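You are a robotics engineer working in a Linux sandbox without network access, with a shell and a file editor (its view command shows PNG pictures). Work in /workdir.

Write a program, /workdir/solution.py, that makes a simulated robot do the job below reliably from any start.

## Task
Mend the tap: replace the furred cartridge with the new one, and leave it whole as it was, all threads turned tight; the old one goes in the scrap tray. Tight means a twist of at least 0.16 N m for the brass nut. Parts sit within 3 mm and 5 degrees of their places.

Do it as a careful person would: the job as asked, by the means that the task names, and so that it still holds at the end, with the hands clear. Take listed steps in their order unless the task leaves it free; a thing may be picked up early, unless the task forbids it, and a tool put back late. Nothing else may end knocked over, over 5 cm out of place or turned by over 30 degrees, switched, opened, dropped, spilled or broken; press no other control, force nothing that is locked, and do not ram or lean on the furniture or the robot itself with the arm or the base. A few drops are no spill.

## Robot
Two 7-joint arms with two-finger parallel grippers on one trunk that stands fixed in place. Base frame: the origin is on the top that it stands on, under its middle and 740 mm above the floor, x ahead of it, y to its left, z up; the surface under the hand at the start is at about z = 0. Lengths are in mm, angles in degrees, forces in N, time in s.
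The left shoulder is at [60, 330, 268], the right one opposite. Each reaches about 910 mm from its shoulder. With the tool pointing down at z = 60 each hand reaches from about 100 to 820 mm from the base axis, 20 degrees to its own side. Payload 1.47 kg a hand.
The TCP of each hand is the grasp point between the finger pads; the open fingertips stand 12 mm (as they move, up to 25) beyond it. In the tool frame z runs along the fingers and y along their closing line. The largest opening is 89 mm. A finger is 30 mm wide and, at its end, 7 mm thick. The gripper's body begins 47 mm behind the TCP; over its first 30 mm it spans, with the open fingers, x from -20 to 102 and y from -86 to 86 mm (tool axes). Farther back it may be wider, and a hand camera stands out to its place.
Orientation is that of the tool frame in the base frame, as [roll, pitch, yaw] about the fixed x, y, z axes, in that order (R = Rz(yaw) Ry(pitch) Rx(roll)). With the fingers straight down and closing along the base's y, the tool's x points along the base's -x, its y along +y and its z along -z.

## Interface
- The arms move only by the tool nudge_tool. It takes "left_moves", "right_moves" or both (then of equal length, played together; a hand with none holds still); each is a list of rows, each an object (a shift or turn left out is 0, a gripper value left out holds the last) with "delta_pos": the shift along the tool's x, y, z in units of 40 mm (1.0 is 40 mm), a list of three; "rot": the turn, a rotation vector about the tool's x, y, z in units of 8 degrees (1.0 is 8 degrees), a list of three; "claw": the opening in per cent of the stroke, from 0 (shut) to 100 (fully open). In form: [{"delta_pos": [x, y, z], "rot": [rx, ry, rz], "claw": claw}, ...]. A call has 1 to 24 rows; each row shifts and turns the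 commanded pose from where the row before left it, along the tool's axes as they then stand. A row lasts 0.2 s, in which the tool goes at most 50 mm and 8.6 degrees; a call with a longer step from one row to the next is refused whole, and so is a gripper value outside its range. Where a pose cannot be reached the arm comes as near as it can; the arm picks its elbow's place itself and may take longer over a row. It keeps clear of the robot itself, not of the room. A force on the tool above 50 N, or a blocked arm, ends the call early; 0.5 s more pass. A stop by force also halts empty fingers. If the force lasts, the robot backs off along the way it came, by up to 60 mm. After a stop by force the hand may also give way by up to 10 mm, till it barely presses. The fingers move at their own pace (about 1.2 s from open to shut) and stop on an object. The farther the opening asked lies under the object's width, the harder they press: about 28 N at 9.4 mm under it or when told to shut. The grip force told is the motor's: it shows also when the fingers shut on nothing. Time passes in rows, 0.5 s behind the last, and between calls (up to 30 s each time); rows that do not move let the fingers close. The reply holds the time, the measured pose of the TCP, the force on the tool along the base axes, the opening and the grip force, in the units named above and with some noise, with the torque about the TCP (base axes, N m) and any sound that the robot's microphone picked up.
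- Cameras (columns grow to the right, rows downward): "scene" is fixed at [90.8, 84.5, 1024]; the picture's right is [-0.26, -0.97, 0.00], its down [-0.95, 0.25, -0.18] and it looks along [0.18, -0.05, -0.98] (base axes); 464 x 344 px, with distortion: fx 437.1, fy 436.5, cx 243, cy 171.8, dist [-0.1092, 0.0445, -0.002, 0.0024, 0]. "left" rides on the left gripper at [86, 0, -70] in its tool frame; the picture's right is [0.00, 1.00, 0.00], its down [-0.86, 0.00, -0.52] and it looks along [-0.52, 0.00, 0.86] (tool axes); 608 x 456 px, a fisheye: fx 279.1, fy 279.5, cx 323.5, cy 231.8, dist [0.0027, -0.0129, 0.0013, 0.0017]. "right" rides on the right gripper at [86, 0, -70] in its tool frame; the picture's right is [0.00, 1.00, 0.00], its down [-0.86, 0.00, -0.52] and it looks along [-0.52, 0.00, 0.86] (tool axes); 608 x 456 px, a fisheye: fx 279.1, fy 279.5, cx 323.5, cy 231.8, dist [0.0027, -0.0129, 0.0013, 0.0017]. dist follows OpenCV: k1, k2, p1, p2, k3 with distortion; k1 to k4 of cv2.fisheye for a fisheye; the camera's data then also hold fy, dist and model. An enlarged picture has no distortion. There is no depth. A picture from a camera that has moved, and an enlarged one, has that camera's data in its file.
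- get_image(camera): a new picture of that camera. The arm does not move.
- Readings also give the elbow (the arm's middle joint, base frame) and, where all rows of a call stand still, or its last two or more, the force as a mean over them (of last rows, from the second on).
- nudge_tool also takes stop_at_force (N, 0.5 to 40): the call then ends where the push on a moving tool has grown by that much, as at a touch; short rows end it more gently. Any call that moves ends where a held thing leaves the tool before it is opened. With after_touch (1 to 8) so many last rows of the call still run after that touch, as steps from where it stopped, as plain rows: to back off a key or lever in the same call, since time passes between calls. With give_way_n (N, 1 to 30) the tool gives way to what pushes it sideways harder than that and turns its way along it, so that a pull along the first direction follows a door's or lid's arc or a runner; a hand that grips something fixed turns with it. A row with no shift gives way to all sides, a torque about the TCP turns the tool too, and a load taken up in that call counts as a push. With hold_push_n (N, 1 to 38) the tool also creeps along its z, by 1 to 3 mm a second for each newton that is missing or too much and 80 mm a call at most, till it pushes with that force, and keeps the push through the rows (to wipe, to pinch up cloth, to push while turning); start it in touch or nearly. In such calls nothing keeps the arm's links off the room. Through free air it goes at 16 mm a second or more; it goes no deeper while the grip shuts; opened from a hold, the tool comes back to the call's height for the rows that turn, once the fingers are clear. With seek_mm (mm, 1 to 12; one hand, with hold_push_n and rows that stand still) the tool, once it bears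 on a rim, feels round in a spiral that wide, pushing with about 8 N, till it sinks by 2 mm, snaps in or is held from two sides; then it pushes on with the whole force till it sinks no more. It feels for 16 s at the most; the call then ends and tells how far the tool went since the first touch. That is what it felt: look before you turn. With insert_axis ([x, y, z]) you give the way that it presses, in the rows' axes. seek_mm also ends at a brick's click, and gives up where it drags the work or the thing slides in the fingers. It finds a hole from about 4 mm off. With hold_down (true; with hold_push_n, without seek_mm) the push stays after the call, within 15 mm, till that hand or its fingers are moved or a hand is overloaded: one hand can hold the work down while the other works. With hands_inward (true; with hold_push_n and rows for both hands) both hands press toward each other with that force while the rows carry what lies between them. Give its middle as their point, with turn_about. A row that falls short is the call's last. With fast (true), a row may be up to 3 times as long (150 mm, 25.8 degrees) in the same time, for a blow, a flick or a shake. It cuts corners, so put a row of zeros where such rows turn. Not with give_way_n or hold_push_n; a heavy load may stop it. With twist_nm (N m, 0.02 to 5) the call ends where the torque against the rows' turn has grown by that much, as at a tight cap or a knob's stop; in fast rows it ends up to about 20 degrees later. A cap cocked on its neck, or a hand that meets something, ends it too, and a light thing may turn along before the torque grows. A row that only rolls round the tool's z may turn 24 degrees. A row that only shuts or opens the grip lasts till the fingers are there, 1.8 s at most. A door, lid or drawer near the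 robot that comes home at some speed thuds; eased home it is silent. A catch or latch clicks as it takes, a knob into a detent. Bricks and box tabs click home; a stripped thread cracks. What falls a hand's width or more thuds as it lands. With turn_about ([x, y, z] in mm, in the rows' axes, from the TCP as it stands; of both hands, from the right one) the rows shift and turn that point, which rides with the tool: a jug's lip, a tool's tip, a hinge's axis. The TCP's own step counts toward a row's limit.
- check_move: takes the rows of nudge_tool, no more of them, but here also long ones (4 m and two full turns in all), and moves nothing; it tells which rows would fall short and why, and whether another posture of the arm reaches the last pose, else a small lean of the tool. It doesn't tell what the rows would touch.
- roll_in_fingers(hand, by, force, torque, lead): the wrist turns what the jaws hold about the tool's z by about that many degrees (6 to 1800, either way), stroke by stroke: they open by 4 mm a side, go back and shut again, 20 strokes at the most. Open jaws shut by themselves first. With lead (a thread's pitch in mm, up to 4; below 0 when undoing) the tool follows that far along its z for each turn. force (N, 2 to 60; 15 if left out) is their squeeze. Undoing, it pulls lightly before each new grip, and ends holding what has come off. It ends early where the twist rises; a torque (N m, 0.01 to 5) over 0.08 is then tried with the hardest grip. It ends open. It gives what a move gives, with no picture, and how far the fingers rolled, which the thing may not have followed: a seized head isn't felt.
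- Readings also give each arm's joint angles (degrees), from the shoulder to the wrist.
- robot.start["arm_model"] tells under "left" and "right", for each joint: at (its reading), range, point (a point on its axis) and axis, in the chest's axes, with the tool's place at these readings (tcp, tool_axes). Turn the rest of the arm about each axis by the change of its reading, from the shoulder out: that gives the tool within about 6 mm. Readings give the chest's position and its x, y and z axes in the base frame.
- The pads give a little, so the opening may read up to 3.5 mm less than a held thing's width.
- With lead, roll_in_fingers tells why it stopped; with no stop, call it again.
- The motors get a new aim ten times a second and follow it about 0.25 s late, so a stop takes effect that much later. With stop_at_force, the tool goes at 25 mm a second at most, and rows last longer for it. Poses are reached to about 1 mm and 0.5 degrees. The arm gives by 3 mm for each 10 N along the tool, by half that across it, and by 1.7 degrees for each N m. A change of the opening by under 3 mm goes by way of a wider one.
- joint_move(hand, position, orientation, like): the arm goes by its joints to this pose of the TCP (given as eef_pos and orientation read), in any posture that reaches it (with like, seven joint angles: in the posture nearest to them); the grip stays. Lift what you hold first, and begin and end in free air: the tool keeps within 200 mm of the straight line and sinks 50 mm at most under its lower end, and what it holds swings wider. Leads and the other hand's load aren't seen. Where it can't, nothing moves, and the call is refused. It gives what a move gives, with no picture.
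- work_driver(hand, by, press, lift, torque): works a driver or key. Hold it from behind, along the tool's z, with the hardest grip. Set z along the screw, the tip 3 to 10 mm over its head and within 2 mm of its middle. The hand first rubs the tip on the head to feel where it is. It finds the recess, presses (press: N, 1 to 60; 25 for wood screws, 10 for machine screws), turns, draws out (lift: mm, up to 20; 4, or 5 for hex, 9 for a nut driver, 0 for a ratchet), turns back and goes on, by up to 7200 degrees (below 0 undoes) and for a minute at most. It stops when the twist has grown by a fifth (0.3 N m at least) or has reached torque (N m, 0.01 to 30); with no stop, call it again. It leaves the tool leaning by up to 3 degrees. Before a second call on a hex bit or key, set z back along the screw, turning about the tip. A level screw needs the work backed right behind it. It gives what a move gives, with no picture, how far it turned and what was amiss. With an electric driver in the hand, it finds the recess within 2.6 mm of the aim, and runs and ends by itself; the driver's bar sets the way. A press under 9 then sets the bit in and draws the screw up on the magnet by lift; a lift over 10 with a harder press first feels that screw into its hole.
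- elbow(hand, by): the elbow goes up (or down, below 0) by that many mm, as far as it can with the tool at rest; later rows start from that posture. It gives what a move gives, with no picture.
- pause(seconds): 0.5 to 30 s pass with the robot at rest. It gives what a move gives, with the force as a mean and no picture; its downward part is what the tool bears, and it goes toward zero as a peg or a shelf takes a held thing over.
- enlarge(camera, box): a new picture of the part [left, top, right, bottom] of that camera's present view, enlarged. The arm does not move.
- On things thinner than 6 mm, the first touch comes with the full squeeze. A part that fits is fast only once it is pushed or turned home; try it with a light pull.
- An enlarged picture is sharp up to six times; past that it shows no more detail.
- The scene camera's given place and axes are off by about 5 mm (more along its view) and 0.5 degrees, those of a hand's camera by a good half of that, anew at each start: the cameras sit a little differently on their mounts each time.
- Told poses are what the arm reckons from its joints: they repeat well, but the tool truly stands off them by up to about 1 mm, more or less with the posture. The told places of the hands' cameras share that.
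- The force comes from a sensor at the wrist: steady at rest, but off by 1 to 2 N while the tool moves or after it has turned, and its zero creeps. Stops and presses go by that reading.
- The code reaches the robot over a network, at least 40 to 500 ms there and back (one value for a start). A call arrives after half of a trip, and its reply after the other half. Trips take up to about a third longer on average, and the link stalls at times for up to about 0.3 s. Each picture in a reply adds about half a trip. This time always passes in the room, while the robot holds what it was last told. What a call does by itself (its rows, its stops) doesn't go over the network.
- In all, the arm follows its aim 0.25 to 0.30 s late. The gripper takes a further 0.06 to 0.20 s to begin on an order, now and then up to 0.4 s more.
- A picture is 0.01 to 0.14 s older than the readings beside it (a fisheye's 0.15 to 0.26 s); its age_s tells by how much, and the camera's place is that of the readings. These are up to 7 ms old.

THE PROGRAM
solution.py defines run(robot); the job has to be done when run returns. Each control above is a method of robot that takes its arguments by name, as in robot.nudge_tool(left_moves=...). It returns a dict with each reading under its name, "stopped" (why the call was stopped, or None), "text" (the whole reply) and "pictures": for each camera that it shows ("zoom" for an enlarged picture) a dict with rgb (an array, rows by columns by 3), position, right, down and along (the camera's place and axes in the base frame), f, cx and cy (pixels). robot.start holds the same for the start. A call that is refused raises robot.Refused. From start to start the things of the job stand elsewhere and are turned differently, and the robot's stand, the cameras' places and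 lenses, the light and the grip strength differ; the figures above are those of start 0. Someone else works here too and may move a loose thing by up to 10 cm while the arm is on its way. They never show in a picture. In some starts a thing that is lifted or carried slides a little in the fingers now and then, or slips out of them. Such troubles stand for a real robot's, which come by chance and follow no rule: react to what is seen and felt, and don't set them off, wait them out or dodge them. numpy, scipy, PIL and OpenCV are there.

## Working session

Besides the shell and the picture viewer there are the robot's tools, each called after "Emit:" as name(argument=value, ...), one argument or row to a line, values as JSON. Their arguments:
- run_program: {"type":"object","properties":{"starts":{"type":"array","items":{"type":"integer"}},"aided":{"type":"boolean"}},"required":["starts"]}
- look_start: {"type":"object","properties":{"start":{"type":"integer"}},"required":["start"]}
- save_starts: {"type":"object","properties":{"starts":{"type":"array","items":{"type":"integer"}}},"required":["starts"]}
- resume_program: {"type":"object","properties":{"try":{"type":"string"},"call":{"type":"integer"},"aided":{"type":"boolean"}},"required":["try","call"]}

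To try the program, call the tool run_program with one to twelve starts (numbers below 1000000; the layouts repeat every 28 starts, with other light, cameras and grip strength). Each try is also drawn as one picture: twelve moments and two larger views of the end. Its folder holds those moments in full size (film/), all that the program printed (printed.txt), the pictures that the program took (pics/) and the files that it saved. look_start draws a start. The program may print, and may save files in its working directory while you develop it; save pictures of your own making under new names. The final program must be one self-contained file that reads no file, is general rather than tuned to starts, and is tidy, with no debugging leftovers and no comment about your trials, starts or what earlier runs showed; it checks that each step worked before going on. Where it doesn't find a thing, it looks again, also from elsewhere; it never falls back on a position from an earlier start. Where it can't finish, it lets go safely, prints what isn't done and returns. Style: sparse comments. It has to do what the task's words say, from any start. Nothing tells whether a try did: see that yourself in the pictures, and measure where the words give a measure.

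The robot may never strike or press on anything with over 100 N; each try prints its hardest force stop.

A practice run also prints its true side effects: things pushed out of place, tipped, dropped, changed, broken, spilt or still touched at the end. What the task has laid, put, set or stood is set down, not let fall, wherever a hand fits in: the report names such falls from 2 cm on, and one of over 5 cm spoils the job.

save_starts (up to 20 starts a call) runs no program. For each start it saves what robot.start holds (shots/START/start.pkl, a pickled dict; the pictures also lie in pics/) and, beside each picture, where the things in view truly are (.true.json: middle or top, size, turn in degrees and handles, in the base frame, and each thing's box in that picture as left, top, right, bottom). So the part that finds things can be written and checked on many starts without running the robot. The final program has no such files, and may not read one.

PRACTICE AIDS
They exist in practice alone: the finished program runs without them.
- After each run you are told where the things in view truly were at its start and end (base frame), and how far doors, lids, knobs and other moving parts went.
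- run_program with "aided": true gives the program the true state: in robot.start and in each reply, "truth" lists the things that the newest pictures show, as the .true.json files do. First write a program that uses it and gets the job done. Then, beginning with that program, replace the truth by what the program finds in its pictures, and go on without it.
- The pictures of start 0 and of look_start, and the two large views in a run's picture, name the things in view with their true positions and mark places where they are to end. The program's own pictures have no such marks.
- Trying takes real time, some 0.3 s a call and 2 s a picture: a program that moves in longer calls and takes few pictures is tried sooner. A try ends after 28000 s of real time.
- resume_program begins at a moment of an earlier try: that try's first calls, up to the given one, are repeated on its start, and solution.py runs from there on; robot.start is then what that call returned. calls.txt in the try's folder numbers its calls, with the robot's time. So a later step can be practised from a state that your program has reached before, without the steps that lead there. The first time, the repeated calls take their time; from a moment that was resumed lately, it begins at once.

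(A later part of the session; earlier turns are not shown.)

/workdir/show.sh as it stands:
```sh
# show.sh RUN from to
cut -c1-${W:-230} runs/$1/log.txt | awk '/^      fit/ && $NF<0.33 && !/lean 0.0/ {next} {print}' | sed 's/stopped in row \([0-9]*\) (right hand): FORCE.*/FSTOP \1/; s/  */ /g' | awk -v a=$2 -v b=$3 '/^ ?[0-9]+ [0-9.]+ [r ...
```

```bash
cd /workdir; sh show.sh 025_start67 0 400 | cut -c1-200 | head -420
```

```text
## survey cpu 1
 1 3.2 l [259.2 560.2 399.4] e [-0.8 0.2 -0.6] yaw -180.0 lean 0.1 F [-0.2 -0.2 0.1] M [ 0.03 -0.02 0. ] w 88.8 J7 -163 
 2 5.8 r [329.4 59.9 400.1] e [-0.6 -0.1 0.1] yaw 165.2 lean 20.0 F [-0.5 -0.4 -0.6] M [ 0.07 -0.04 -0.03] w 88.8 J7 -119 
 4 8.6 r [ 329.5 -219.8 400.6] e [-0.5 0.2 0.6] yaw 164.9 lean 20.1 F [ 0.1 -0.1 -0.6] M [ 0.03 0.04 -0.01] w 88.8 J7 -135 
 6 11.6 r [327.3 48.2 400.2] e [0.3 0.2 0.2] yaw 164.9 lean 20.1 F [ 0.5 -0.3 -0.5] M [0.05 0.09 0. ] w 88.8 J7 -119 
 fit n=8 pos [271.61 47.41 3.29] lean 0.0 yaw 0.0 match 0.68
 fit n=8 pos [271.63 47.44 3.16] lean 0.0 yaw 104.2 match 0.67
## calibrate cpu 3
 9 15.5 r [272.6 47.2 399.8] e [ 0.97 -0.24 -0.2 ] yaw 159.8 lean 0.2 F [ 0. -0.2 -0.1] M [0.02 0. 0. ] w 88.8 J7 -98 
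 fit n=10 pos [270.9 47.64 3.82] lean 0.0 yaw 104.2 match 0.62
 11 18.2 r [271.9 46.6 264.7] e [ 0.27 -0.84 -0.3 ] yaw 159.8 lean 0.3 F [-0.1 -0.6 0. ] M [ 0.09 -0.02 0. ] w 88.8 J7 -97 
 fit n=12 pos [270.65 47.64 3.96] lean 0.0 yaw 104.2 match 0.64
 13 23.3 r [271.5 47. 265.4] e [-0.13 -0.44 0.4 ] yaw 40.0 lean 0.1 F [-0.5 -1. -0.2] M [ 0.16 -0.07 0. ] w 88.8 J7 21 
 fit n=14 pos [271.47 42.72 3.6 ] lean 0.0 yaw 104.2 match 0.63
 15 28.4 r [272. 46.8 264.9] e [ 0.37 -0.64 -0.1 ] yaw -80.1 lean 0.0 F [-0.8 -0.8 -0.5] M [ 0.13 -0.12 0. ] w 88.8 J7 140 
 fit n=16 pos [266.87 44.79 3.4 ] lean 0.0 yaw 104.2 match 0.57
 17 33.4 r [272.4 47. 399.5] e [ 0.77 -0.44 -0.5 ] yaw 40.2 lean 0.1 F [-1.2 -1.1 -0.6] M [ 0.16 -0.18 -0.01] w 88.8 J7 21 
 fit n=18 pos [271.35 42.66 3.25] lean 0.0 yaw 104.2 match 0.54
 19 37.1 r [272.2 47.4 264.6] e [ 0.57 -0.04 -0.4 ] yaw 104.3 lean 0.2 F [-0.7 -0.7 -0.8] M [ 0.11 -0.12 -0.01] w 88.8 J7 -42 
 fit n=20 pos [272.26 45.64 3.31] lean 0.0 yaw 104.2 match 0.65
 CAL [-2.67 -1.77 2.83 0.04 -0.04 0. ] [269.7 45.02 0. ] 104.18459655997913 true [269.0, 45.0, 198.0] yaw -76.0 tilt 0 @37
## search new cartridge cpu 5
 21 40.8 r [ 408.4 -185.7 399.5] e [-0.26 -0.77 -0.5 ] yaw 165.1 lean 19.9 F [ 0.2 -0.3 -0.5] M [ 0.04 0.04 -0.01] w 88.8 J7 -143 
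 fit n=23 pos [ 205.45 -220.88 8.34] lean 0.2 yaw 104.2 match 0.77
 24 45.0 r [270.2 45. 252.9] e [ 0.5 -0.02 -0.1 ] yaw 104.0 lean 0.2 F [-0.6 -0.9 0. ] M [ 0.14 -0.09 -0.01] w 39.7 J7 -42 
 fit n=25 pos [269.93 45.11 191.06] lean 0.3 yaw 104.2 match 0.80
 fit n=25 pos [269.93 45.11 191.06] lean 0.3 yaw 104.2 match 0.80
 SEEN cap [269.91 45.14 198.06] yaw 104.2 lean 0.3 true [269.0, 45.0, 198.0] yaw -76.0 tilt 0 @45
## take cap cpu 7
 26 46.2 r [270.2 44.9 252.8] e [ 0.27 -0.21 -0.17] yaw 104.0 lean 0.2 F [-0.6 -0.8 -0.2] M [ 0.13 -0.1 0. ] w 39.7 J7 -42 
 27 48.4 r [270. 45.2 218.9] e [0.07 0.09 0.04] yaw 104.0 lean 0.2 F [ 0.2 0. -0.3] M [-0.01 0.04 0.01] w 39.7 J7 -42 
 28 49.8 r [269.7 45. 219.1] e [-0.25 -0.13 0.23] yaw 104.0 lean 0.3 F [-2.4 -0.2 0.6] M [-0.1 0.03 0.01] w 23.9 J7 -42 
 29 52.2 r [270.6 45. 234.7] e [ 0.65 -0.13 -0.34] yaw 104.0 lean 0.2 F [ 0.3 -0.4 -0.2] M [0.06 0.05 0. ] w 23.9 J7 -42 heard: pop
 30 53.5 r [270.6 44.9 252.6] e [ 0.65 -0.23 -0.44] yaw 104.0 lean 0.2 F [ 0.3 -0.4 -0.2] M [ 0.07 0.05 -0.01] w 23.9 J7 -42 
## park cap cpu 7
 32 58.1 r [ 372.5 -287.2 253.1] e [0.71 0.94 0.06] yaw 104.1 lean 0.2 F [ 0.2 -0.4 -0.3] M [ 0.06 0.04 -0.01] w 23.9 J7 -73 
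 BARE True (array([ 372., -288., 0.]), 19.892443989449802)
 34 63.6 r [ 372.4 -287.6 135.2] e [ 0.61 0.54 47.16] yaw 104.2 lean 0.2 F [-0.1 0.1 0.4] M [-0.01 -0.02 0.01] w 23.9 J7 -74 
 35 66.6 r [ 372.2 -287.2 86.2] e [ 0.41 0.94 -1.84] yaw 104.1 lean 0.2 F [0. 0.1 0. ] M [-0.01 0. 0. ] w 23.9 J7 -75 
 fit n=36 pos [ 372.68 -287.6 57.88] lean 0.0 yaw 104.3 match 0.78
 HELD cap True [-0.33 0.02 28.26] [-0.25 -0.39 -0.18] true [372.0, -287.0, 66.0] yaw -76.0 tilt 0 @67
 37 69.4 r [ 372.8 -287.2 39.5] e [ 0.73 0.64 -0.76] yaw 104.1 lean 0.2 F [ 0.2 0.4 -0.8] M [-0.05 0.03 0. ] w 23.9 J7 -82 
 38 72.0 r [ 372.5 -287.5 27.7] e [ 0.43 0.34 13.44] yaw 104.1 lean 0.2 F [-0.1 -0.3 0.7] M [ 0.01 -0.02 0.01] w 23.9 J7 -87 FSTOP 10
 39 73.1 r [ 372.5 -287.5 27.6] e [ 0. 0. -0.1] yaw 104.1 lean 0.2 F [-0.5 -0.1 -0.1] M [ 0.02 -0.08 0.01] w 39.9 J7 -87 
 40 75.3 r [ 372.1 -287.7 245.2] e [-0.4 -0.2 0.2] yaw 104.2 lean 0.3 F [-0.3 0.3 0. ] M [-0.05 -0.04 0. ] w 39.9 J7 -74 
 41 78.3 r [270. 45.3 245.1] e [0.3 0.28 0.1 ] yaw 104.2 lean 0.3 F [-0.3 0.3 -0.2] M [-0.04 -0.04 0. ] w 60.1 J7 -42 
 42 79.4 r [270.7 44.2 239.1] e [ 1. -0.82 0.3 ] yaw 104.2 lean 0.3 F [-0.4 0.1 0.2] M [-0.02 -0.07 0. ] w 60.1 J7 -42 
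 fit n=43 pos [269.89 44.9 171.36] lean 2.2 yaw 104.2 match 0.63
 SEEN lever [261.66 77.23 180.1 ] yaw 104.2 lean 2.2 true [261.0, 78.0, 180.0] yaw -76.0 tilt 2 @79
## take lever cpu 9
 44 81.0 r [269.7 45.1 239.1] e [-0.19 0.2 0.2 ] yaw 104.2 lean 0.0 F [0. 0. 0.] M [-0.01 0. 0. ] w 60.1 J7 -42 
 45 83.6 r [269.9 44.9 198.1] e [ 0.01 -0. 0.94] yaw 104.1 lean 0.1 F [-0.2 0.2 -0.1] M [-0.02 -0.03 0.01] w 60.1 J7 -42 
 46 85.5 r [269.9 44.9 197.9] e [ 0.01 -0. 0.5 ] yaw 104.1 lean 0.1 F [-0.4 -0.3 0.1] M [ 0.01 -0.05 0. ] w 44.1 J7 -42 
 47 88.7 r [269.8 44.8 235.1] e [-0.09 -0.1 0.3 ] yaw 104.1 lean 0.1 F [ 0.2 0. -0.3] M [-0.02 0.02 0. ] w 44.1 J7 -42 
 48 90.0 r [269.8 44.6 253.2] e [-0.09 -0.3 0.4 ] yaw 104.1 lean 0.1 F [ 0.6 -0.3 -0.9] M [ 0.03 0.07 -0.01] w 44.1 J7 -42 
## park lever cpu 9
 50 94.5 r [ 433.7 -348.5 253.7] e [-0.63 0.14 0.9 ] yaw 104.1 lean 0.1 F [ 0.5 0. -0.9] M [-0.01 0.06 0.01] w 44.1 J7 -86 
 BARE True (array([ 300., -348., 0.]), 61.90169943749474)
 52 96.4 r [ 307.9 -380.3 254. ] e [-0.35 0.03 1.2 ] yaw 104.1 lean 0.1 F [ 0.3 -0.2 -0.7] M [0.03 0.05 0.01] w 44.1 J7 -84 
 53 101.8 r [ 308.5 -380. 136.4] e [ 0.25 0.33 48.6 ] yaw 104.1 lean 0.1 F [-0.6 0. -0.6] M [-0.02 -0.1 0. ] w 44.1 J7 -82 
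 54 104.7 r [ 307.8 -380.3 87.2] e [-0.45 0.03 -0.6 ] yaw 104.1 lean 0.1 F [ 0.4 0.2 -1.2] M [-0.05 0.05 0. ] w 44.1 J7 -81 
 fit n=55 pos [ 308.44 -380.62 60.13] lean 3.0 yaw 104.4 match 0.66
 HELD lever True [ 0.07 0.01 26.96] [-0.5 -2.93 -0.21] true [299.0, -347.0, 70.0] yaw -76.0 tilt 2 @105
 56 107.6 r [ 308.2 -381.6 38.4] e [-0.46 -0.26 -0.52] yaw 104.0 lean 2.6 F [ 0.3 -0.6 -1. ] M [0.07 0.04 0. ] w 44.1 J7 -83 
 57 110.1 r [ 308.8 -381.7 26.2] e [ 0.14 -0.36 13.28] yaw 104.0 lean 2.6 F [-0.6 -0.2 0.3] M [-0.05 -0.01 0. ] w 44.1 J7 -82 FSTOP 10
 58 111.3 r [ 308.7 -381.7 26.2] e [-0.1 0. 0. ] yaw 104.0 lean 2.6 F [-0.6 0.3 -0.2] M [-0.04 -0.08 -0.01] w 60.5 J7 -82 
 59 113.5 r [ 308.7 -382.4 245.4] e [-0.1 -0.7 0.4] yaw 104.0 lean 2.8 F [-0.4 0.4 -0.2] M [-0.06 -0.05 0. ] w 60.5 J7 -86 
 60 117.0 r [270.1 45.1 244.7] e [ 0.4 0.08 -0.3 ] yaw 104.3 lean 0.1 F [-0.1 -0.2 -0.3] M [ 0.04 -0.03 -0.01] w 70.3 J7 -43 
 61 119.2 r [270.4 45.1 217. ] e [0.7 0.08 0. ] yaw 104.3 lean 0.2 F [-0.2 0.1 0.3] M [-0.02 -0.03 0. ] w 70.3 J7 -43 
 fit n=62 pos [269.62 45.33 122.92] lean 0.3 yaw 104.2 match 0.67
 SEEN shroud [269.7 45.25 145.92] yaw 104.2 lean 0.3 true [269.0, 45.0, 146.0] yaw -76.0 tilt 0 @119
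## take shroud cpu 10
 63 120.3 r [269.4 45.9 217.1] e [-0.22 0.57 0.1 ] yaw 104.3 lean 0.2 F [-0.1 0.1 -0.1] M [-0.01 -0.02 0. ] w 70.3 J7 -43 
 64 123.3 r [269.6 45.3 165. ] e [-0.02 -0.03 -0.32] yaw 104.3 lean 0.2 F [-0.2 0.4 0.1] M [-0.07 -0.03 0. ] w 70.3 J7 -43 
 65 125.2 r [269.6 45.2 165.1] e [-0.01 -0.12 -0.14] yaw 104.3 lean 0.1 F [-0.1 0. 0.2] M [-0.02 -0.01 0. ] w 54.0 J7 -43 
 66 128.8 r [269.4 44.9 209.2] e [-0.21 -0.42 1.02] yaw 104.3 lean 0.1 F [ 0.1 -0.3 0. ] M [ 0.04 0.02 -0.01] w 54.0 J7 -43 
 67 130.4 r [269.6 45. 267.8] e [-0.01 -0.32 0.62] yaw 104.3 lean 0.2 F [-0.2 0.1 -0.2] M [-0.01 -0.02 0.01] w 54.0 J7 -43 
## park shroud cpu 10
 69 133.8 r [ 227.6 -119.9 267.1] e [-0.32 0.17 -0.08] yaw 120.0 lean 0.1 F [ 0.2 0. -0.3] M [0.01 0.04 0.01] w 54.0 J7 -62 
 BARE True (array([ 228., -120., 8.]), 41.4682957019364)
 71 139.2 r [ 227.8 -120.5 149.7] e [-0.12 -0.43 39.52] yaw 120.0 lean 0.1 F [0. 0. 0.2] M [-0.01 0.01 0.01] w 54.0 J7 -62 
 72 141.8 r [ 227.5 -119.9 110.5] e [-0.42 0.17 0.32] yaw 120.0 lean 0.1 F [-0.2 -0.1 -0.3] M [ 0.02 -0.03 -0.01] w 54.0 J7 -62 
 fit n=73 pos [ 227.97 -120.19 68.19] lean 0.0 yaw 119.9 match 0.69
 HELD shroud True [ 0.12 0.03 42.44] [-0.09 -0.08 0.11] true [227.0, -120.0, 92.0] yaw -60.0 tilt 0 @142
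 74 144.7 r [ 227.2 -120.4 62.6] e [-0.92 -0.27 0.16] yaw 120.0 lean 0.1 F [ 0.3 0.1 -0.6] M [-0.01 0.04 0. ] w 54.0 J7 -62 
 75 147.3 r [ 228. -119.6 49.9] e [-0.12 0.53 13.46] yaw 120.0 lean 0.1 F [-0.3 0. 0.8] M [ 0. -0.01 0. ] w 54.0 J7 -63 FSTOP 10
 76 148.5 r [ 227.9 -119.6 49.9] e [-0.1 0. 0. ] yaw 120.0 lean 0.1 F [-0.1 0.3 0.4] M [-0.05 -0.02 0. ] w 69.9 J7 -63 
 77 150.7 r [ 227.2 -119.7 244.9] e [-0.8 -0.1 -0.1] yaw 120.0 lean 0.1 F [-0.3 0. 0.1] M [ 0. -0.05 0. ] w 69.9 J7 -62 
 78 152.7 r [270.1 45.3 244.9] e [ 0.4 0.28 -0.1 ] yaw 104.3 lean 0.1 F [-0.5 -0.3 0.1] M [ 0.05 -0.08 0. ] w 62.8 J7 -43 
 79 155.2 r [269.7 45.1 208.4] e [-0. 0.08 0. ] yaw 104.3 lean 0.1 F [ 0.3 -0.4 0.5] M [0.07 0.05 0.01] w 62.8 J7 -43 
 fit n=80 pos [269.82 45.11 127.27] lean 0.1 yaw 104.2 match 0.69
 fit n=80 pos [269.82 45.11 127.27] lean 0.1 yaw 104.2 match 0.69
 SEEN nut [269.84 45.11 143.77] yaw 104.2 lean 0.1 true [269.0, 45.0, 144.0] yaw -76.0 tilt 0 @155
## take nut cpu 12
 81 156.4 r [269.7 45.1 208.6] e [-0.12 -0.01 0.2 ] yaw 104.3 lean 0.1 F [0.1 0.1 0.5] M [-0.01 0.02 0.01] w 62.8 J7 -43 
 82 159.0 r [269.7 45.3 163. ] e [-0.12 0.19 -0.58] yaw 104.3 lean 0.1 F [-0.2 0.2 -0.2] M [-0.03 -0.03 0. ] w 62.8 J7 -43 
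 83 160.9 r [269.5 44.8 163.1] e [-0.29 -0.36 -0.34] yaw 103.9 lean 0.3 F [-0.8 0.4 0. ] M [-0.07 -0.1 -0.01] w 47.7 J7 -43 
## unscrew cpu 12
 84 162.1 r [269.5 44.8 163.1] e [-0.29 -0.36 -0.34] yaw 103.9 lean 0.3 F [-0.5 0.2 -0.2] M [-0.03 -0.07 -0.01] w 61.9 J7 -43 
 85 162.9 r [269.5 44.8 163.1] e [-0.32 -0.31 -0.48] yaw 103.9 lean 0.3 F [-0.4 0.1 -0.1] M [-0.01 -0.05 -0.01] w 61.9 J7 -43 
 86 165.1 r [269.6 45. 163.3] e [-0.14 -0.03 -0.16] yaw -49.6 lean 0.1 F [-0.6 -0.3 -0.6] M [ 0.06 -0.09 -0.02] w 61.9 J7 110 
 87 166.8 r [269.4 45.2 163.3] e [-0.34 0.17 -0.16] yaw -49.6 lean 0.1 F [-0.4 0. -0.1] M [-0.01 -0.06 -0.01] w 47.7 J7 110 
 88 169.5 r [269.2 45.1 164.1] e [-0.54 0.07 -0.36] yaw -169.0 lean 0.0 F [-2.1 2.6 0.4] M [-0.14 0.02 -0.04] w 47.7 J7 -130 
 89 170.7 r [270.1 44.6 164.1] e [ 0.36 -0.43 -0.36] yaw -169.5 lean 0.0 F [0.3 0.8 0.1] M [-0.14 0.03 -0.01] w 61.9 J7 -130 
 90 171.5 r [270.1 44.6 164.2] e [ 0.28 -0.51 -0.38] yaw -169.5 lean 0.0 F [0.4 0.9 0. ] M [-0.14 0.05 0. ] w 61.9 J7 -130 
 91 174.2 r [270. 44.8 164.6] e [ 0.11 -0.18 0.11] yaw -49.7 lean 0.1 F [-1.4 0.2 -0.2] M [-0.02 -0.21 0. ] w 61.9 J7 109 
 92 175.9 r [269.8 44.7 164.6] e [-0.09 -0.28 0.11] yaw -49.6 lean 0.1 F [-0.7 0. -0.1] M [-0.02 -0.1 0.01] w 46.8 J7 109 
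 93 178.7 r [268.7 45.1 165.7] e [-1.19 0.12 0.21] yaw -169.3 lean 0.1 F [-3.5 0.2 1.5] M [-0.13 -0.01 0. ] w 46.8 J7 -130 
 94 180.3 r [268.6 45.1 165.6] e [-1.29 0.12 0.11] yaw -169.1 lean 0.1 F [0.2 0.6 0.1] M [-0.1 0.02 0. ] w 62.4 J7 -130 
 95 181.1 r [270.4 45.3 165.4] e [ 0.58 0.19 -0.18] yaw -169.7 lean 0.1 F [ 0.1 0.9 -0.1] M [-0.14 0.01 0. ] w 62.4 J7 -130 
 96 183.9 r [270.4 45.4 165.7] e [0.43 0.24 0.16] yaw -49.8 lean 0.2 F [-0.8 0. 0.1] M [ 0.02 -0.11 0. ] w 62.4 J7 109 
 97 185.8 r [269.9 44.8 165.5] e [-0.07 -0.36 -0.04] yaw -49.7 lean 0.2 F [-0.7 0.1 0. ] M [-0.03 -0.07 -0.01] w 47.2 J7 109 
 98 188.5 r [268.9 45.1 166.8] e [-1.07 -0.06 0.26] yaw -169.4 lean 0.1 F [-4. 0.4 1.8] M [-0.12 0.02 -0.03] w 47.2 J7 -130 
 99 190.1 r [268.9 45.1 166.8] e [-1.07 -0.06 0.26] yaw -169.2 lean 0.1 F [0.1 1.1 0.1] M [-0.17 0.02 0. ] w 61.9 J7 -131 
100 190.9 r [270. 44.3 166.4] e [ 0.18 -0.81 -0.18] yaw -169.7 lean 0.1 F [0.1 1. 0.2] M [-0.15 0.02 0. ] w 61.9 J7 -130 
101 193.7 r [270.1 45.1 166.6] e [0.23 0.19 0.06] yaw -50.5 lean 0.0 F [-0.2 0.1 -0.7] M [-0.01 -0.04 -0.01] w 61.9 J7 109 
102 195.6 r [269.8 44.9 166.7] e [-0.07 -0.01 0.16] yaw -50.4 lean 0.1 F [-0.4 -0.4 0. ] M [ 0.04 -0.03 -0.01] w 47.7 J7 109 
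103 200.9 r [269.2 45. 167.7] e [-0.67 0.09 0.16] yaw -169.9 lean 0.1 F [-2.2 1.6 2.3] M [-0.16 0.07 -0.03] w 47.7 J7 -130 
104 202.3 r [269.2 45. 167.7] e [-0.67 0.09 -3.84] yaw -170.0 lean 0.1 F [-0.4 0.3 0.1] M [0.03 0.02 0.04] w 47.7 J7 -130 FSTOP 4
105 203.1 r [269.2 45. 167.7] e [-0.67 0.09 0.16] yaw -170.5 lean 0.1 F [-3.5 -1. 1.3] M [0.06 0. 0.02] w 47.7 J7 -130 
106 204.3 r [270.8 45.2 167.8] e [0.93 0.29 0.26] yaw -170.5 lean 0.1 F [0.1 0.1 0.1] M [-0.01 0.01 0. ] w 61.9 J7 -130 
107 205.1 r [270.8 45.2 167.8] e [0.98 0.09 0.22] yaw -170.5 lean 0.1 F [0.1 0.1 0.2] M [-0.01 0. 0. ] w 61.9 J7 -130 
108 208.0 r [270.1 45.3 168.3] e [-0.7 0.1 0.5] yaw -50.9 lean 0.2 F [-1.1 -0.4 -0.1] M [ 0.08 -0.14 -0.01] w 61.9 J7 110 
109 209.9 r [269.9 44.8 167.9] e [-0.9 -0.4 0.1] yaw -50.8 lean 0.4 F [-2.9 -3.5 1.2] M [ 0.18 -0.15 -0.01] w 46.8 J7 109 
110 215.3 r [269.6 45.3 168.5] e [-1.2 0.1 -0.3] yaw -170.5 lean 0.3 F [-3. -0.7 4.6] M [-0.16 0.18 -0.01] w 46.8 J7 -129 
111 216.7 r [269.3 45. 169.8] e [-1.5 -0.2 -3. ] yaw -170.6 lean 0.4 F [-2.7 0.6 -2.2] M [0.06 0.05 0.01] w 46.8 J7 -130 
112 218.0 r [270.4 45.1 182.1] e [-0.4 -0.1 -1.21] yaw -170.9 lean 0.2 F [ 0. -0.1 -1.1] M [0.01 0. 0. ] w 46.8 J7 -129 
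113 219.8 r [270.7 45.1 259.8] e [-0.1 -0.1 -1.51] yaw -170.9 lean 0.2 F [ 0.2 -0.1 -1.4] M [0.02 0.04 0. ] w 46.8 J7 -131 
## park nut cpu 12
115 224.6 r [ 408. -348. 261.5] e [0. 0. 0.19] yaw 104.2 lean 0.2 F [-0.3 -0.4 -1.5] M [ 0.07 -0.05 0. ] w 46.8 J7 -103 
 BARE True (array([ 408., -348., 0.]), 34.91906810393447)
117 230.0 r [ 407.5 -348. 142.8] e [-0.5 0. 46.49] yaw 104.2 lean 0.2 F [-0.4 0.1 -1.1] M [-0.02 -0.06 0.01] w 46.8 J7 -104 
118 233.0 r [ 407.5 -348.1 94.7] e [-0.5 -0.1 -1.61] yaw 104.2 lean 0.2 F [-0.1 0.1 -1.1] M [-0.02 -0.02 -0.01] w 46.8 J7 -104 
 fit n=119 pos [ 408.11 -349.14 49.64] lean 0.0 yaw 104.2 match 0.74
 HELD nut True [-0.55 -0.03 45.29] [0.02 0.04 0. ] true [408.0, -349.0, 66.0] yaw -42.0 tilt 0 @233
120 235.4 r [ 407. -347.5 55.7] e [-0.87 -0.07 -1.59] yaw 104.2 lean 0.2 F [ 0.1 0. -1.2] M [0.01 0.02 0. ] w 46.8 J7 -105 
121 238.0 r [ 407.6 -347.3 44.8] e [-0.27 0.13 13.51] yaw 104.2 lean 0.2 F [-0.1 0. -0.1] M [-0.01 -0.03 0.01] w 46.8 J7 -106 FSTOP 10
122 239.1 r [ 407.6 -347.3 44.8] e [0. 0. 0.] yaw 104.2 lean 0.2 F [-0.1 0.2 0. ] M [-0.04 -0.02 0.01] w 62.4 J7 -106 
123 241.3 r [ 407.8 -348. 245. ] e [ 0.2 -0.7 0. ] yaw 104.2 lean 0.1 F [ 0.2 -0.4 -0.6] M [ 0.06 0.04 -0.01] w 62.4 J7 -103 
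124 244.9 r [270.2 44.8 248.5] e [ 0.5 -0.22 -0.5 ] yaw 104.2 lean 0.1 F [ 0.4 -0.1 -0.4] M [0.01 0.06 0. ] w 51.2 J7 -48 
 fit n=125 pos [270.35 44.71 116.81] lean 0.2 yaw 104.2 match 0.50
 fit n=125 pos [270.17 46.35 118.1 ] lean 0.4 yaw 104.2 match 0.34
 SEEN furred cartridge [270.37 44.82 158.81] yaw 104.2 lean 0.2 true [270.0, 45.0, 159.0] yaw -76.0 tilt 0 @245
## take furred cartridge cpu 14
126 246.0 r [271. 44.3 248.5] e [ 0.65 -0.41 -0.25] yaw 104.2 lean 0.1 F [ 0.2 0.1 -0.3] M [-0.03 0.03 0. ] w 51.2 J7 -48 
127 250.2 r [270.8 44.7 165.1] e [ 0.45 -0.01 0.39] yaw 104.2 lean 0.1 F [0. 0.2 0.1] M [-0.02 0. 0. ] w 51.2 J7 -45 
< truncated lines 147-186 >
....21] lean 0.3 yaw 104.2 match 0.63
 fit n=160 pos [269.73 45.69 117.27] lean 0.3 yaw 104.2 match 0.62
 SEEN new cartridge [269.71 45.86 159.21] yaw 104.2 lean 0.3 true [269.0, 46.0, 159.0] yaw -45.0 tilt 0 @311
162 315.0 r [ 408.2 -347.8 247.1] e [0.45 0.19 2.1 ] yaw 104.2 lean 0.2 F [ 0.1 0.3 -0.3] M [-0.05 0.02 -0.01] w 63.6 J7 -67 
163 320.4 r [ 408.6 -347.8 134.4] e [0.85 0.19 1.4 ] yaw 104.3 lean 0.1 F [ 0. -0.1 0.2] M [0.02 0. 0.01] w 63.6 J7 -64 
164 321.2 r [ 408.5 -347.7 134.2] e [0.75 0.29 1.2 ] yaw 104.3 lean 0.1 F [ 0.1 -0.1 0. ] M [ 0.01 0.02 -0.01] w 63.6 J7 -64 
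 fit n=165 pos [ 408.15 -348.12 0.03] lean 0.0 yaw 104.2 match 0.79
 fit n=165 pos [ 408.12 -348.03 32.06] lean 180.0 yaw 104.2 match 0.50
 SEEN nut [ 408.13 -348.07 16.54] yaw 104.2 lean 0.0 true [408.0, -348.0, 17.0] yaw -42.0 tilt 0 @321
## take nut cpu 16
166 322.3 r [ 408.6 -347.8 134.2] e [0.45 0.32 0.8 ] yaw 104.3 lean 0.1 F [ 0. 0. -0.1] M [0. 0. 0.] w 63.6 J7 -64 
167 327.1 r [ 408.5 -348.4 36.3] e [ 0.35 -0.28 -0.04] yaw 104.3 lean 0.1 F [0. 0.1 0. ] M [-0.01 -0.01 0. ] w 63.6 J7 -58 
168 329.0 r [ 408.5 -348.4 36.3] e [ 0.26 -0.21 -0.03] yaw 104.3 lean 0.1 F [-0.4 0.2 0.1] M [-0.03 -0.02 -0.01] w 46.8 J7 -58 
169 332.0 r [ 408.7 -347.2 261.8] e [0.46 0.99 0.54] yaw 104.3 lean 0.2 F [-0.4 0.1 -1.8] M [-0.02 -0.05 -0.01] w 46.8 J7 -67 
## mount nut cpu 16
170 335.6 r [275.7 20.5 259.6] e [-0.57 0.05 -1.66] yaw 104.3 lean 0.3 F [-0.3 -0.2 -1.3] M [ 0.03 -0.03 -0.01] w 46.8 J7 -35 
 fit n=171 pos [276. 20.58 223.18] lean 0.0 yaw 104.2 match 0.66
 HELD nut True [ 0.47 -0.05 36.4 ] [0.13 0.06 0.1 ] true [275.0, 21.0, 240.0] yaw -42.0 tilt 0 @336
 fit n=172 pos [269.7 45.26 -0.47] lean 0.0 yaw 104.2 match 0.62
 TAP [269.7 45.26 -0. ] 104.2
173 337.6 r [269.6 44.7 259.8] e [-0.19 -0.13 -1.05] yaw 104.3 lean 0.3 F [-0.4 0.3 -1.3] M [-0.05 -0.05 -0.01] w 46.8 J7 -36 
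174 341.6 r [269.8 44.6 181.2] e [ 0.01 -0.23 -0.2 ] yaw 104.3 lean 0.4 F [ 0.1 -0.2 -1.2] M [0.03 0.02 0. ] w 46.8 J7 -39 
175 345.1 r [269.8 44.5 168. ] e [ 0.01 -0.33 12.2 ] yaw 104.3 lean 0.3 F [0. 0.4 0. ] M [-0.01 0.02 0.01] w 46.8 J7 -40 FSTOP 15
 LOWER nut True [ 0.01 -0.33 4.2 ]
## tighten cpu 16
176 346.1 r [269.8 44.5 167.9] e [ 0. 0. -0.1] yaw 104.3 lean 0.3 F [0. 0. 0.5] M [-0.01 0. 0. ] w 62.4 J7 -40 
177 346.9 r [269.8 44.6 168. ] e [ 0.1 -0.66 0.09] yaw 104.3 lean 0.2 F [0.3 0.1 0.2] M [-0.02 0.04 -0.01] w 62.4 J7 -40 
178 348.6 r [269.5 45.3 168. ] e [-0.3 0.7 0. ] yaw -166.3 lean 0.3 F [0.6 0.8 0.1] M [-0.13 0.09 0. ] w 62.4 J7 -130 
179 350.6 r [269.6 45. 168. ] e [-0.2 0.4 0. ] yaw -166.3 lean 0.3 F [0. 0.9 0.6] M [-0.14 0. 0. ] w 46.8 J7 -130 
180 351.5 r [269.7 45. 167.9] e [-0.1 0.4 1.1] yaw -166.3 lean 0.2 F [-0.4 -0.5 2.8] M [-0.12 0.03 -0.01] w 46.8 J7 -130 
181 356.7 r [269.7 45. 167. ] e [-0.1 0.4 1.2] yaw -36.4 lean 0.1 F [-0.7 -0.7 -0.2] M [ 0.13 -0.13 -0.02] w 46.8 J7 99 
182 357.9 r [269.7 45. 166.9] e [-0.1 0.4 1.1] yaw -36.4 lean 0.1 F [-0.6 -0.8 -0.2] M [ 0.13 -0.09 0. ] w 62.4 J7 99 
183 358.7 r [270.2 45.7 167.9] e [0.5 0.44 0.94] yaw -36.4 lean 0.1 F [-0.4 -0.7 -0.8] M [ 0.13 -0.07 -0.01] w 62.4 J7 99 
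184 361.4 r [269.3 46.4 167.6] e [-0.65 0.92 0.17] yaw -167.1 lean 0.3 F [ 0.4 -0.1 0. ] M [0.02 0.06 0. ] w 62.4 J7 -129 
185 363.3 r [270.2 45.3 167.9] e [ 0.25 -0.18 0.47] yaw -167.4 lean 0.3 F [ 2. -1.3 0.3] M [-0.07 0.01 0.03] w 47.2 J7 -128 
186 368.5 r [269. 45.7 166.8] e [-0.95 0.22 0.37] yaw -37.4 lean 0.1 F [-2.7 -3.5 -0.9] M [ 0.17 -0.2 0.01] w 47.2 J7 99 
187 369.7 r [269.8 46.4 167.7] e [-0.15 0.92 1.27] yaw -37.4 lean 0.1 F [-1.3 -1. -0.8] M [ 0.16 -0.18 -0.01] w 61.5 J7 99 
188 370.5 r [269.2 45.6 167.6] e [-0.5 0.34 1.6 ] yaw -37.4 lean 0.1 F [-1.1 -1.2 -0.8] M [ 0.19 -0.17 -0.01] w 61.5 J7 99 
189 373.4 r [269.6 45.8 167.3] e [0.06 0.43 0.76] yaw -167.9 lean 0.1 F [ 0.2 0.3 -0.2] M [-0.05 0.03 0. ] w 61.5 J7 -130 
190 375.4 r [269.7 45.2 167.2] e [ 0.16 -0.17 0.66] yaw -167.9 lean 0.1 F [ 1.6 -2.2 0.4] M [ 0.06 -0.01 0. ] w 47.7 J7 -130 
191 380.5 r [269.4 45.2 166.2] e [-0.14 -0.17 0.66] yaw -37.8 lean 0.2 F [-0.4 -0.7 -0.5] M [ 0.18 -0.13 -0.02] w 47.7 J7 99 
192 381.7 r [269.4 45.6 168. ] e [-0.14 0.23 2.46] yaw -37.8 lean 0.2 F [-0.8 -0.8 -0.7] M [ 0.13 -0.11 0. ] w 61.9 J7 99 
193 382.5 r [269.5 45.6 166.8] e [-0.2 0.34 1.75] yaw -37.8 lean 0.2 F [-1.2 -1.3 -0.4] M [ 0.21 -0.17 0. ] w 61.9 J7 99 
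194 385.2 r [269.4 45.6 166.8] e [-0.25 0.26 1.31] yaw -168.4 lean 0.3 F [0.4 0. 0.2] M [-0.01 0.05 0. ] w 61.9 J7 -130 
195 387.1 r [269.4 45.1 166.8] e [-0.25 -0.24 1.31] yaw -168.7 lean 0.2 F [ 0. -0.2 0. ] M [-0.01 0.01 -0.01] w 47.7 J7 -130 
196 393.1 r [269.6 45.2 165.7] e [-0.05 -0.14 1.21] yaw -38.8 lean 0.1 F [-0.4 -0.4 -2.7] M [ 0.25 -0.18 -0.03] w 47.7 J7 99 
197 395.1 r [269.4 45.3 166.6] e [-0.25 -0.04 2.11] yaw -38.8 lean 0.2 F [-0.7 -0.8 -0.8] M [ 0.13 -0.11 0.01] w 61.9 J7 99 
198 395.8 r [269.4 45.4 166.7] e [-0.3 0.14 2.61] yaw -38.8 lean 0.2 F [-0.8 -1.1 -0.8] M [ 0.17 -0.12 0. ] w 61.9 J7 99 
199 398.6 r [269. 45.4 166.3] e [-0.63 0.11 1.55] yaw -169.2 lean 0.2 F [ 0.2 0.2 -0.2] M [-0.03 0.03 0.01] w 61.9 J7 -130 
200 400.3 r [269.2 45. 166.4] e [-0.43 -0.29 1.65] yaw -169.3 lean 0.1 F [-1.1 -2.8 1.4] M [ 0.01 0.05 -0.01] w 47.2 J7 -130 
201 404.1 r [269.8 45.4 165.8] e [0.17 0.1 2.05] yaw 45.2 lean 0.1 F [-1.2 -1.4 -0.6] M [ 0.23 -0.13 -0.2 ] w 47.2 J7 15 stopped in row 16 (right hand): the torque grew by the amount asked; the comman
202 405.2 r [269.8 45.4 165.8] e [0. 0. 0.] yaw 45.7 lean 0.1 F [-1.3 -1.2 -0.8] M [ 0.2 -0.2 -0.01] w 61.9 J7 14 
203 407.1 r [269.8 45.4 165.8] e [0. 0. 0.] yaw 45.7 lean 0.1 F [-1.1 -1.4 -0.7] M [ 0.21 -0.15 0. ] w 47.2 J7 14 
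204 408.1 r [269.8 45.4 165.8] e [0. 0. 0.] yaw 43.0 lean 0.1 F [-0.8 -1.5 -0.8] M [ 0.2 -0.16 0.22] w 47.2 J7 17 
205 409.1 r [269.8 45.3 165.8] e [ 0. -0.1 0. ] yaw 40.0 lean 0.1 F [-0.6 -2. -0.9] M [ 0.26 -0.14 0.23] w 47.2 J7 20 
206 410.1 r [269.8 45.3 165.8] e [ 0. -0.1 0. ] yaw 37.0 lean 0.1 F [-1. -1.4 -0.6] M [ 0.18 -0.19 0.28] w 47.2 J7 23 
207 411.2 r [269.8 45.3 165.7] e [ 0. -0.1 -0.1] yaw 36.5 lean 0.1 F [-1.2 -1.3 -0.8] M [ 0.21 -0.18 -0.01] w 62.8 J7 23 
208 413.6 r [270.1 45.3 252.2] e [ 0.3 -0.1 0.2] yaw 36.5 lean 0.1 F [-1.3 -1.4 -0.5] M [ 0.22 -0.19 0. ] w 62.8 J7 22 
 fit n=209 pos [269.79 45.13 127.39] lean 0.1 yaw 104.2 match 0.72
 fit n=209 pos [269.79 45.13 127.39] lean 0.1 yaw 104.2 match 0.72
 SEEN nut [269.82 45.15 143.89] yaw 104.2 lean 0.1 true [269.0, 45.0, 144.0] yaw -36.0 tilt 0 @414
211 417.4 r [ 227.7 -119.5 245.2] e [-0.23 -0.08 0.2 ] yaw 119.9 lean 0.1 F [-0.9 -0.6 -0.7] M [ 0.1 -0.14 -0.01] w 69.5 J7 -63 
212 422.8 r [ 227.5 -119.5 132.6] e [-0.43 -0.08 -0.4 ] yaw 119.9 lean 0.1 F [ 0.2 -0.2 0.6] M [0.03 0.04 0. ] w 69.5 J7 -64 
213 423.5 r [ 227.5 -119.4 132.8] e [-0.43 0.02 -0.2 ] yaw 119.9 lean 0.1 F [ 0.1 0. -0.2] M [0. 0.02 0.01] w 69.5 J7 -64 
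 fit n=214 pos [ 227.99 -119.77 7.54] lean 0.0 yaw 119.9 match 0.73
 fit n=214 pos [ 227.91 -119.59 46.86] lean 180.0 yaw 119.9 match 0.35
 SEEN shroud [ 227.98 -119.73 30.55] yaw 119.9 lean 0.0 true [228.0, -120.0, 31.0] yaw -60.0 tilt 0 @424
## take shroud cpu 17
215 424.8 r [ 227.5 -119.4 132.7] e [-0.49 0.37 -0.23] yaw 119.9 lean 0.1 F [ 0.1 -0.2 -0.3] M [0.03 0.01 0. ] w 69.5 J7 -64 
216 428.9 r [ 228.4 -120. 49. ] e [ 0.41 -0.23 -0.94] yaw 119.9 lean 0.1 F [-0.1 0. -0.3] M [-0.01 -0.01 0. ] w 69.5 J7 -64 
217 430.9 r [ 228.5 -119.9 49.2] e [ 0.4 -0.07 -0.51] yaw 119.9 lean 0.1 F [ 0.1 -0.3 0.1] M [0.04 0.02 0.01] w 54.0 J7 -64 
218 433.9 r [ 227.9 -119.8 266.3] e [-0.2 0.03 -0.35] yaw 119.9 lean 0.1 F [-0.1 -0.4 -0.4] M [ 0.06 -0.01 0. ] w 53.5 J7 -64 
## mount shroud cpu 17
219 436.2 r [275.8 20.6 266.2] e [-0.48 -0.12 -0.45] yaw 104.2 lean 0.3 F [-0.1 0.1 -0.5] M [-0.02 -0.01 0. ] w 53.5 J7 -45 
 fit n=220 pos [276.1 21. 225.2] lean 0.0 yaw 104.3 match 0.70
 HELD shroud True [ 0.44 0. 40.92] [-0.03 -0.02 -0.02] true [276.0, 21.0, 249.0] yaw -82.0 tilt 0 @436
 fit n=221 pos [269.55 45.08 -0.1 ] lean 0.0 yaw 104.2 match 0.61
 TAP [269.55 45.08 -0. ] 104.1
222 438.4 r [269. 44.3 266.4] e [-0.68 -0.35 -0.14] yaw 104.2 lean 0.2 F [ 0.1 0.1 -0.3] M [-0.02 0.02 0. ] w 53.5 J7 -43 
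223 441.8 r [269.6 44.8 204.9] e [-0.08 0.15 -0.03] yaw 104.2 lean 0.1 F [-0.1 -0.5 -0.2] M [0.08 0. 0. ] w 53.1 J7 -43 
224 447.2 r [269.1 44.6 168.9] e [-0.58 -0.05 12.97] yaw 104.2 lean 0.1 F [-0.3 0.4 -0.6] M [-0.05 -0.05 0. ] w 53.1 J7 -43 
225 449.6 r [269.5 45.2 163.8] e [-0.18 0.55 7.87] yaw 104.2 lean 0.1 F [ 0.3 -0.2 0.6] M [0. 0.04 0. ] w 53.1 J7 -43 FSTOP 9
 LOWER shroud True [-0.18 0.55 -0.13]
226 450.8 r [269.5 45.2 163.8] e [0. 0. 0.] yaw 104.2 lean 0.1 F [ 0.1 -0.1 0.3] M [0.01 0.01 0. ] w 69.3 J7 -43 
227 453.1 r [268.9 45.1 252.1] e [-0.6 -0.1 0.1] yaw 104.2 lean 0.1 F [0.5 0. 0. ] M [-0.01 0.07 0. ] w 69.3 J7 -43 
 fit n=228 pos [269.53 45.9 122.78] lean 0.2 yaw 104.1 match 0.66
 SEEN shroud [269.57 45.84 145.78] yaw 104.1 lean 0.2 true [269.0, 46.0, 146.0] yaw -85.0 tilt 0 @453
230 457.0 r [ 308.3 -381.1 244.5] e [-0.01 -0.61 -0.5 ] yaw 104.2 lean 0.2 F [0. 0. 0.] M [-0.01 0. 0. ] w 60.5 J7 -87 
231 462.4 r [ 308.7 -381.3 131.6] e [ 0.39 -0.81 -1.4 ] yaw 104.2 lean 0.1 F [0.1 0.4 0.2] M [-0.05 0. 0. ] w 60.5 J7 -86 
232 463.1 r [ 308.8 -381.3 131.8] e [ 0.49 -0.81 -1.2 ] yaw 104.2 lean 0.1 F [0.1 0. 0. ] M [0. 0.02 0. ] w 60.5 J7 -86 
 fit n=233 pos [ 308.64 -380.74 -0.64] lean 1.1 yaw 104.3 match 0.59
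 fit n=233 pos [ 309. -382.09 11.54] lean 179.0 yaw 104.1 match 0.43
 SEEN lever [ 300.53 -348.63 8.96] yaw 104.3 lean 1.1 true [300.0, -347.0, 10.0] yaw -76.0 tilt 0 @463
## take lever cpu 19
234 464.9 r [ 308.8 -381.3 131.8] e [ 0.16 -0.56 -0.8 ] yaw 104.2 lean 0.1 F [ 0. -0.2 0.1] M [0.02 0. 0. ] w 60.5 J7 -86 
235 470.1 r [ 309.1 -381.5 24.1] e [ 0.46 -0.76 -1.06] yaw 104.2 lean 0.2 F [ 0.2 -0.3 0.1] M [ 0.04 0.02 -0.01] w 60.5 J7 -84 
236 472.0 r [ 309. -381.5 24.1] e [ 0.24 -0.57 -0.8 ] yaw 104.2 lean 0.2 F [-0.3 -0.1 0.2] M [ 0.02 -0.02 -0.01] w 44.1 J7 -84 
237 474.9 r [ 308.6 -380.8 249.4] e [-0.16 0.13 -0.73] yaw 104.2 lean 0.2 F [-0.2 0. -1.2] M [-0.01 -0.04 -0.01] w 44.1 J7 -87 
## mount lever cpu 19
238 478.5 r [229.6 7.8 249.5] e [ 0.24 -0.49 -0.63] yaw 104.2 lean 0.2 F [ 0. -0.5 -1. ] M [ 0.05 -0.01 -0.01] w 44.1 J7 -43 
 fit n=239 pos [229.52 9.15 224.77] lean 0.6 yaw 104.4 match 0.63
 HELD lever True [ 1.34 -0.09 24.6 ] [ 0.25 0.15 -0.14] true [221.0, 42.0, 235.0] yaw -76.0 tilt 0 @478
 fit n=240 pos [269.47 45.9 -0.47] lean 0.0 yaw 104.1 match 0.48
 TAP [269.47 45.9 -0. ] 104.1
241 481.5 r [269.7 44.5 249.7] e [ 0.12 0.03 -0.27] yaw 104.2 lean 0.4 F [ 0.6 -0.3 -1.2] M [ 0.02 0.09 -0.01] w 44.1 J7 -44 
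242 483.3 r [269.5 44. 229.2] e [-0.08 -0.47 -0.4 ] yaw 104.2 lean 0.4 F [-0.1 0.2 -0.8] M [-0.03 -0.02 0. ] w 44.1 J7 -44 
243 488.7 r [269.8 44.1 194.9] e [ 0.22 -0.37 7.5 ] yaw 104.2 lean 0.4 F [-0.3 -0.5 2.5] M [-0.01 0. 0.01] w 44.1 J7 -44 
244 490.3 r [269.9 44.4 194.8] e [ 0.32 -0.07 7.4 ] yaw 104.2 lean 0.4 F [0. 0. 0.8] M [-0.06 0.04 0. ] w 44.1 J7 -44 FSTOP 5
 LOWER lever True [ 0.32 -0.07 -0.6 ]
245 491.4 r [269.9 44.4 194.7] e [ 0. 0. -0.1] yaw 103.7 lean 0.4 F [-0.4 0. -0.4] M [ 0. -0.05 0. ] w 60.5 J7 -43 
246 493.6 r [269.6 44.2 251.8] e [-0.3 -0.2 -0.2] yaw 103.7 lean 0.4 F [ 0.2 0. -0.6] M [ 0. 0.04 -0.01] w 60.5 J7 -43 
 fit n=247 pos [269.81 45.38 170.63] lean 1.3 yaw 104.1 match 0.62
 SEEN lever [261.75 77.6 179.89] yaw 104.1 lean 1.3 true [261.0, 79.0, 181.0] yaw -76.0 tilt 1 @494
249 500.6 r [ 371.8 -278.9 247. ] e [-0.73 8.83 2. ] yaw -84.9 lean 0.5 F [-0.3 0.5 -0.2] M [-0.06 -0.04 0. ] w 40.3 J7 91 
250 501.8 r [ 374.2 -287.1 246.9] e [1.67 0.63 1.9 ] yaw -89.6 lean 0.2 F [-0.1 0.1 -0.8] M [-0.01 -0.01 -0.01] w 40.3 J7 94 
251 507.1 r [ 374.5 -288. 134.5] e [ 1.97 -0.27 1.5 ] yaw -89.6 lean 0.2 F [-0.2 -0.1 0.3] M [ 0.02 -0.03 0.01] w 40.3 J7 94 
252 507.9 r [ 374.5 -288. 134.6] e [ 1.97 -0.27 1.6 ] yaw -89.6 lean 0.2 F [ 0.2 -0.1 0. ] M [0.01 0.03 0. ] w 40.3 J7 94 
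 fit n=253 pos [ 372.81 -287.18 0.05] lean 0.0 yaw 104.3 match 0.81
 fit n=253 pos [ 372.8 -287.22 12. ] lean 180.0 yaw 104.3 match 0.49
 SEEN cap [ 372.81 -287.21 7.05] yaw 104.3 lean 0.0 true [372.0, -287.0, 7.0] yaw -76.0 tilt 0 @508
## take cap cpu 21
254 509.1 r [ 373.7 -287.3 134.4] e [ 0.89 -0.12 0.87] yaw -90.1 lean 0.2 F [ 0.2 -0.5 0.3] M [0.08 0.03 0. ] w 40.3 J7 95 
255 514.3 r [ 373.5 -287.6 28.7] e [ 0.69 -0.42 0.85] yaw -90.1 lean 0.2 F [-0.1 -0.1 0. ] M [0.01 0. 0.01] w 40.3 J7 97 
256 515.6 r [ 373.5 -287.6 28.7] e [ 0.52 -0.32 0.64] yaw -90.1 lean 0.2 F [-0.1 -0.3 0.1] M [ 0.04 -0.01 0. ] w 23.5 J7 97 
257 518.6 r [ 374.6 -286.6 254.1] e [1.62 0.68 0.45] yaw -90.2 lean 0.2 F [ 0.1 0.4 -0.3] M [-0.06 0.03 0. ] w 23.5 J7 95 
## mount cap cpu 21
258 524.0 r [277.1 15.6 253.2] e [ 2.34 -6.26 -0.45] yaw 99.3 lean 0.2 F [-0.1 0.8 0.2] M [-0.13 -0.01 -0.01] w 23.5 J7 -42 
259 525.6 r [274.8 22.2 252.9] e [ 0.04 0.34 -0.75] yaw 103.8 lean 0.2 F [0. 0.5 0. ] M [-0.08 0.01 0. ] w 23.5 J7 -46 
 fit n=260 pos [275.61 21.5 226.91] lean 0.5 yaw 104.0 match 0.70
 HELD cap True [-0.88 0.02 26.12] [-0.05 -0.46 -0.12] true [275.0, 22.0, 235.0] yaw 116.0 tilt 0 @526
 fit n=261 pos [269.53 45.84 -0.01] lean 0.0 yaw 104.1 match 0.53
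 TAP [269.53 45.84 -0. ] 104.1
262 527.9 r [269.5 46.7 253.4] e [-0.01 0.26 -0.06] yaw 103.9 lean 0.4 F [ 0.3 0.2 -0.3] M [-0.04 0.04 0. ] w 23.5 J7 -44 
263 529.7 r [269.7 46.7 230.6] e [ 0.19 0.26 -0.52] yaw 103.9 lean 0.4 F [-0.4 0. 0.3] M [ 0. -0.05 0.01] w 23.5 J7 -44 
264 533.1 r [269.9 46.7 223.9] e [ 0.39 0.26 14.78] yaw 103.9 lean 0.4 F [-0.3 -1.1 0.3] M [ 0.04 0.03 -0.01] w 23.5 J7 -44 FSTOP 14
265 534.7 r [269.8 46.8 223.8] e [-0.1 0.1 2.9] yaw 103.9 lean 0.4 F [-0.8 -2.9 5.2] M [-0.1 0.04 0. ] w 23.5 J7 -44 
266 536.0 r [269. 45.9 226.4] e [-0.58 0.36 0.5 ] yaw 103.9 lean 0.4 F [ 0.1 0.3 -0.8] M [-0.04 0.02 0. ] w 23.5 J7 -44 
267 539.9 r [269.5 45.4 216.9] e [-0.08 -0.14 7.78] yaw 103.9 lean 0.5 F [ 0.6 -0.5 0. ] M [ 0. -0.01 0. ] w 23.5 J7 -44 heard: snap | FSTOP 17
 LOWER cap True [-0.01 -1.04 -0.22]
268 541.1 r [269.3 45.6 217.7] e [-0.2 0.2 0.8] yaw 103.9 lean 0.5 F [ 0.1 -0.3 0. ] M [0.04 0.02 0. ] w 39.9 J7 -44 
269 543.0 r [269.2 45.3 252.3] e [-0.3 -0.1 0.3] yaw 103.9 lean 0.5 F [ 0.1 -0.1 0.3] M [0. 0.02 0.01] w 39.9 J7 -44 
 fit n=270 pos [270. 45.07 190.97] lean 0.3 yaw 104.1 match 0.79
 fit n=270 pos [270. 45.07 190.97] lean 0.3 yaw 104.1 match 0.79
 SEEN cap [269.98 45.1 197.97] yaw 104.1 lean 0.3 true [269.0, 45.0, 198.0] yaw 116.0 tilt 0 @543
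## align_lever cpu 22
271 545.0 r [269.2 46. 239.2] e [-0.33 0.16 0.4 ] yaw 104.2 lean 0.2 F [ 0.1 -0.5 0.2] M [0.06 0.02 0. ] w 60.1 J7 -44 
 fit n=272 pos [269.82 45.56 171.05] lean 0.5 yaw 104.9 match 0.56
 SEEN lever [261.31 77.53 180.76] yaw 104.9 lean 0.5 true [261.0, 79.0, 181.0] yaw -75.0 tilt 1 @545
273 547.3 r [269.2 45.9 328.8] e [-0.16 -0.02 -0.2 ] yaw 104.1 lean 0.2 F [-0.1 -0.3 0. ] M [ 0.03 -0.02 -0.01] w 60.1 J7 -44 
```

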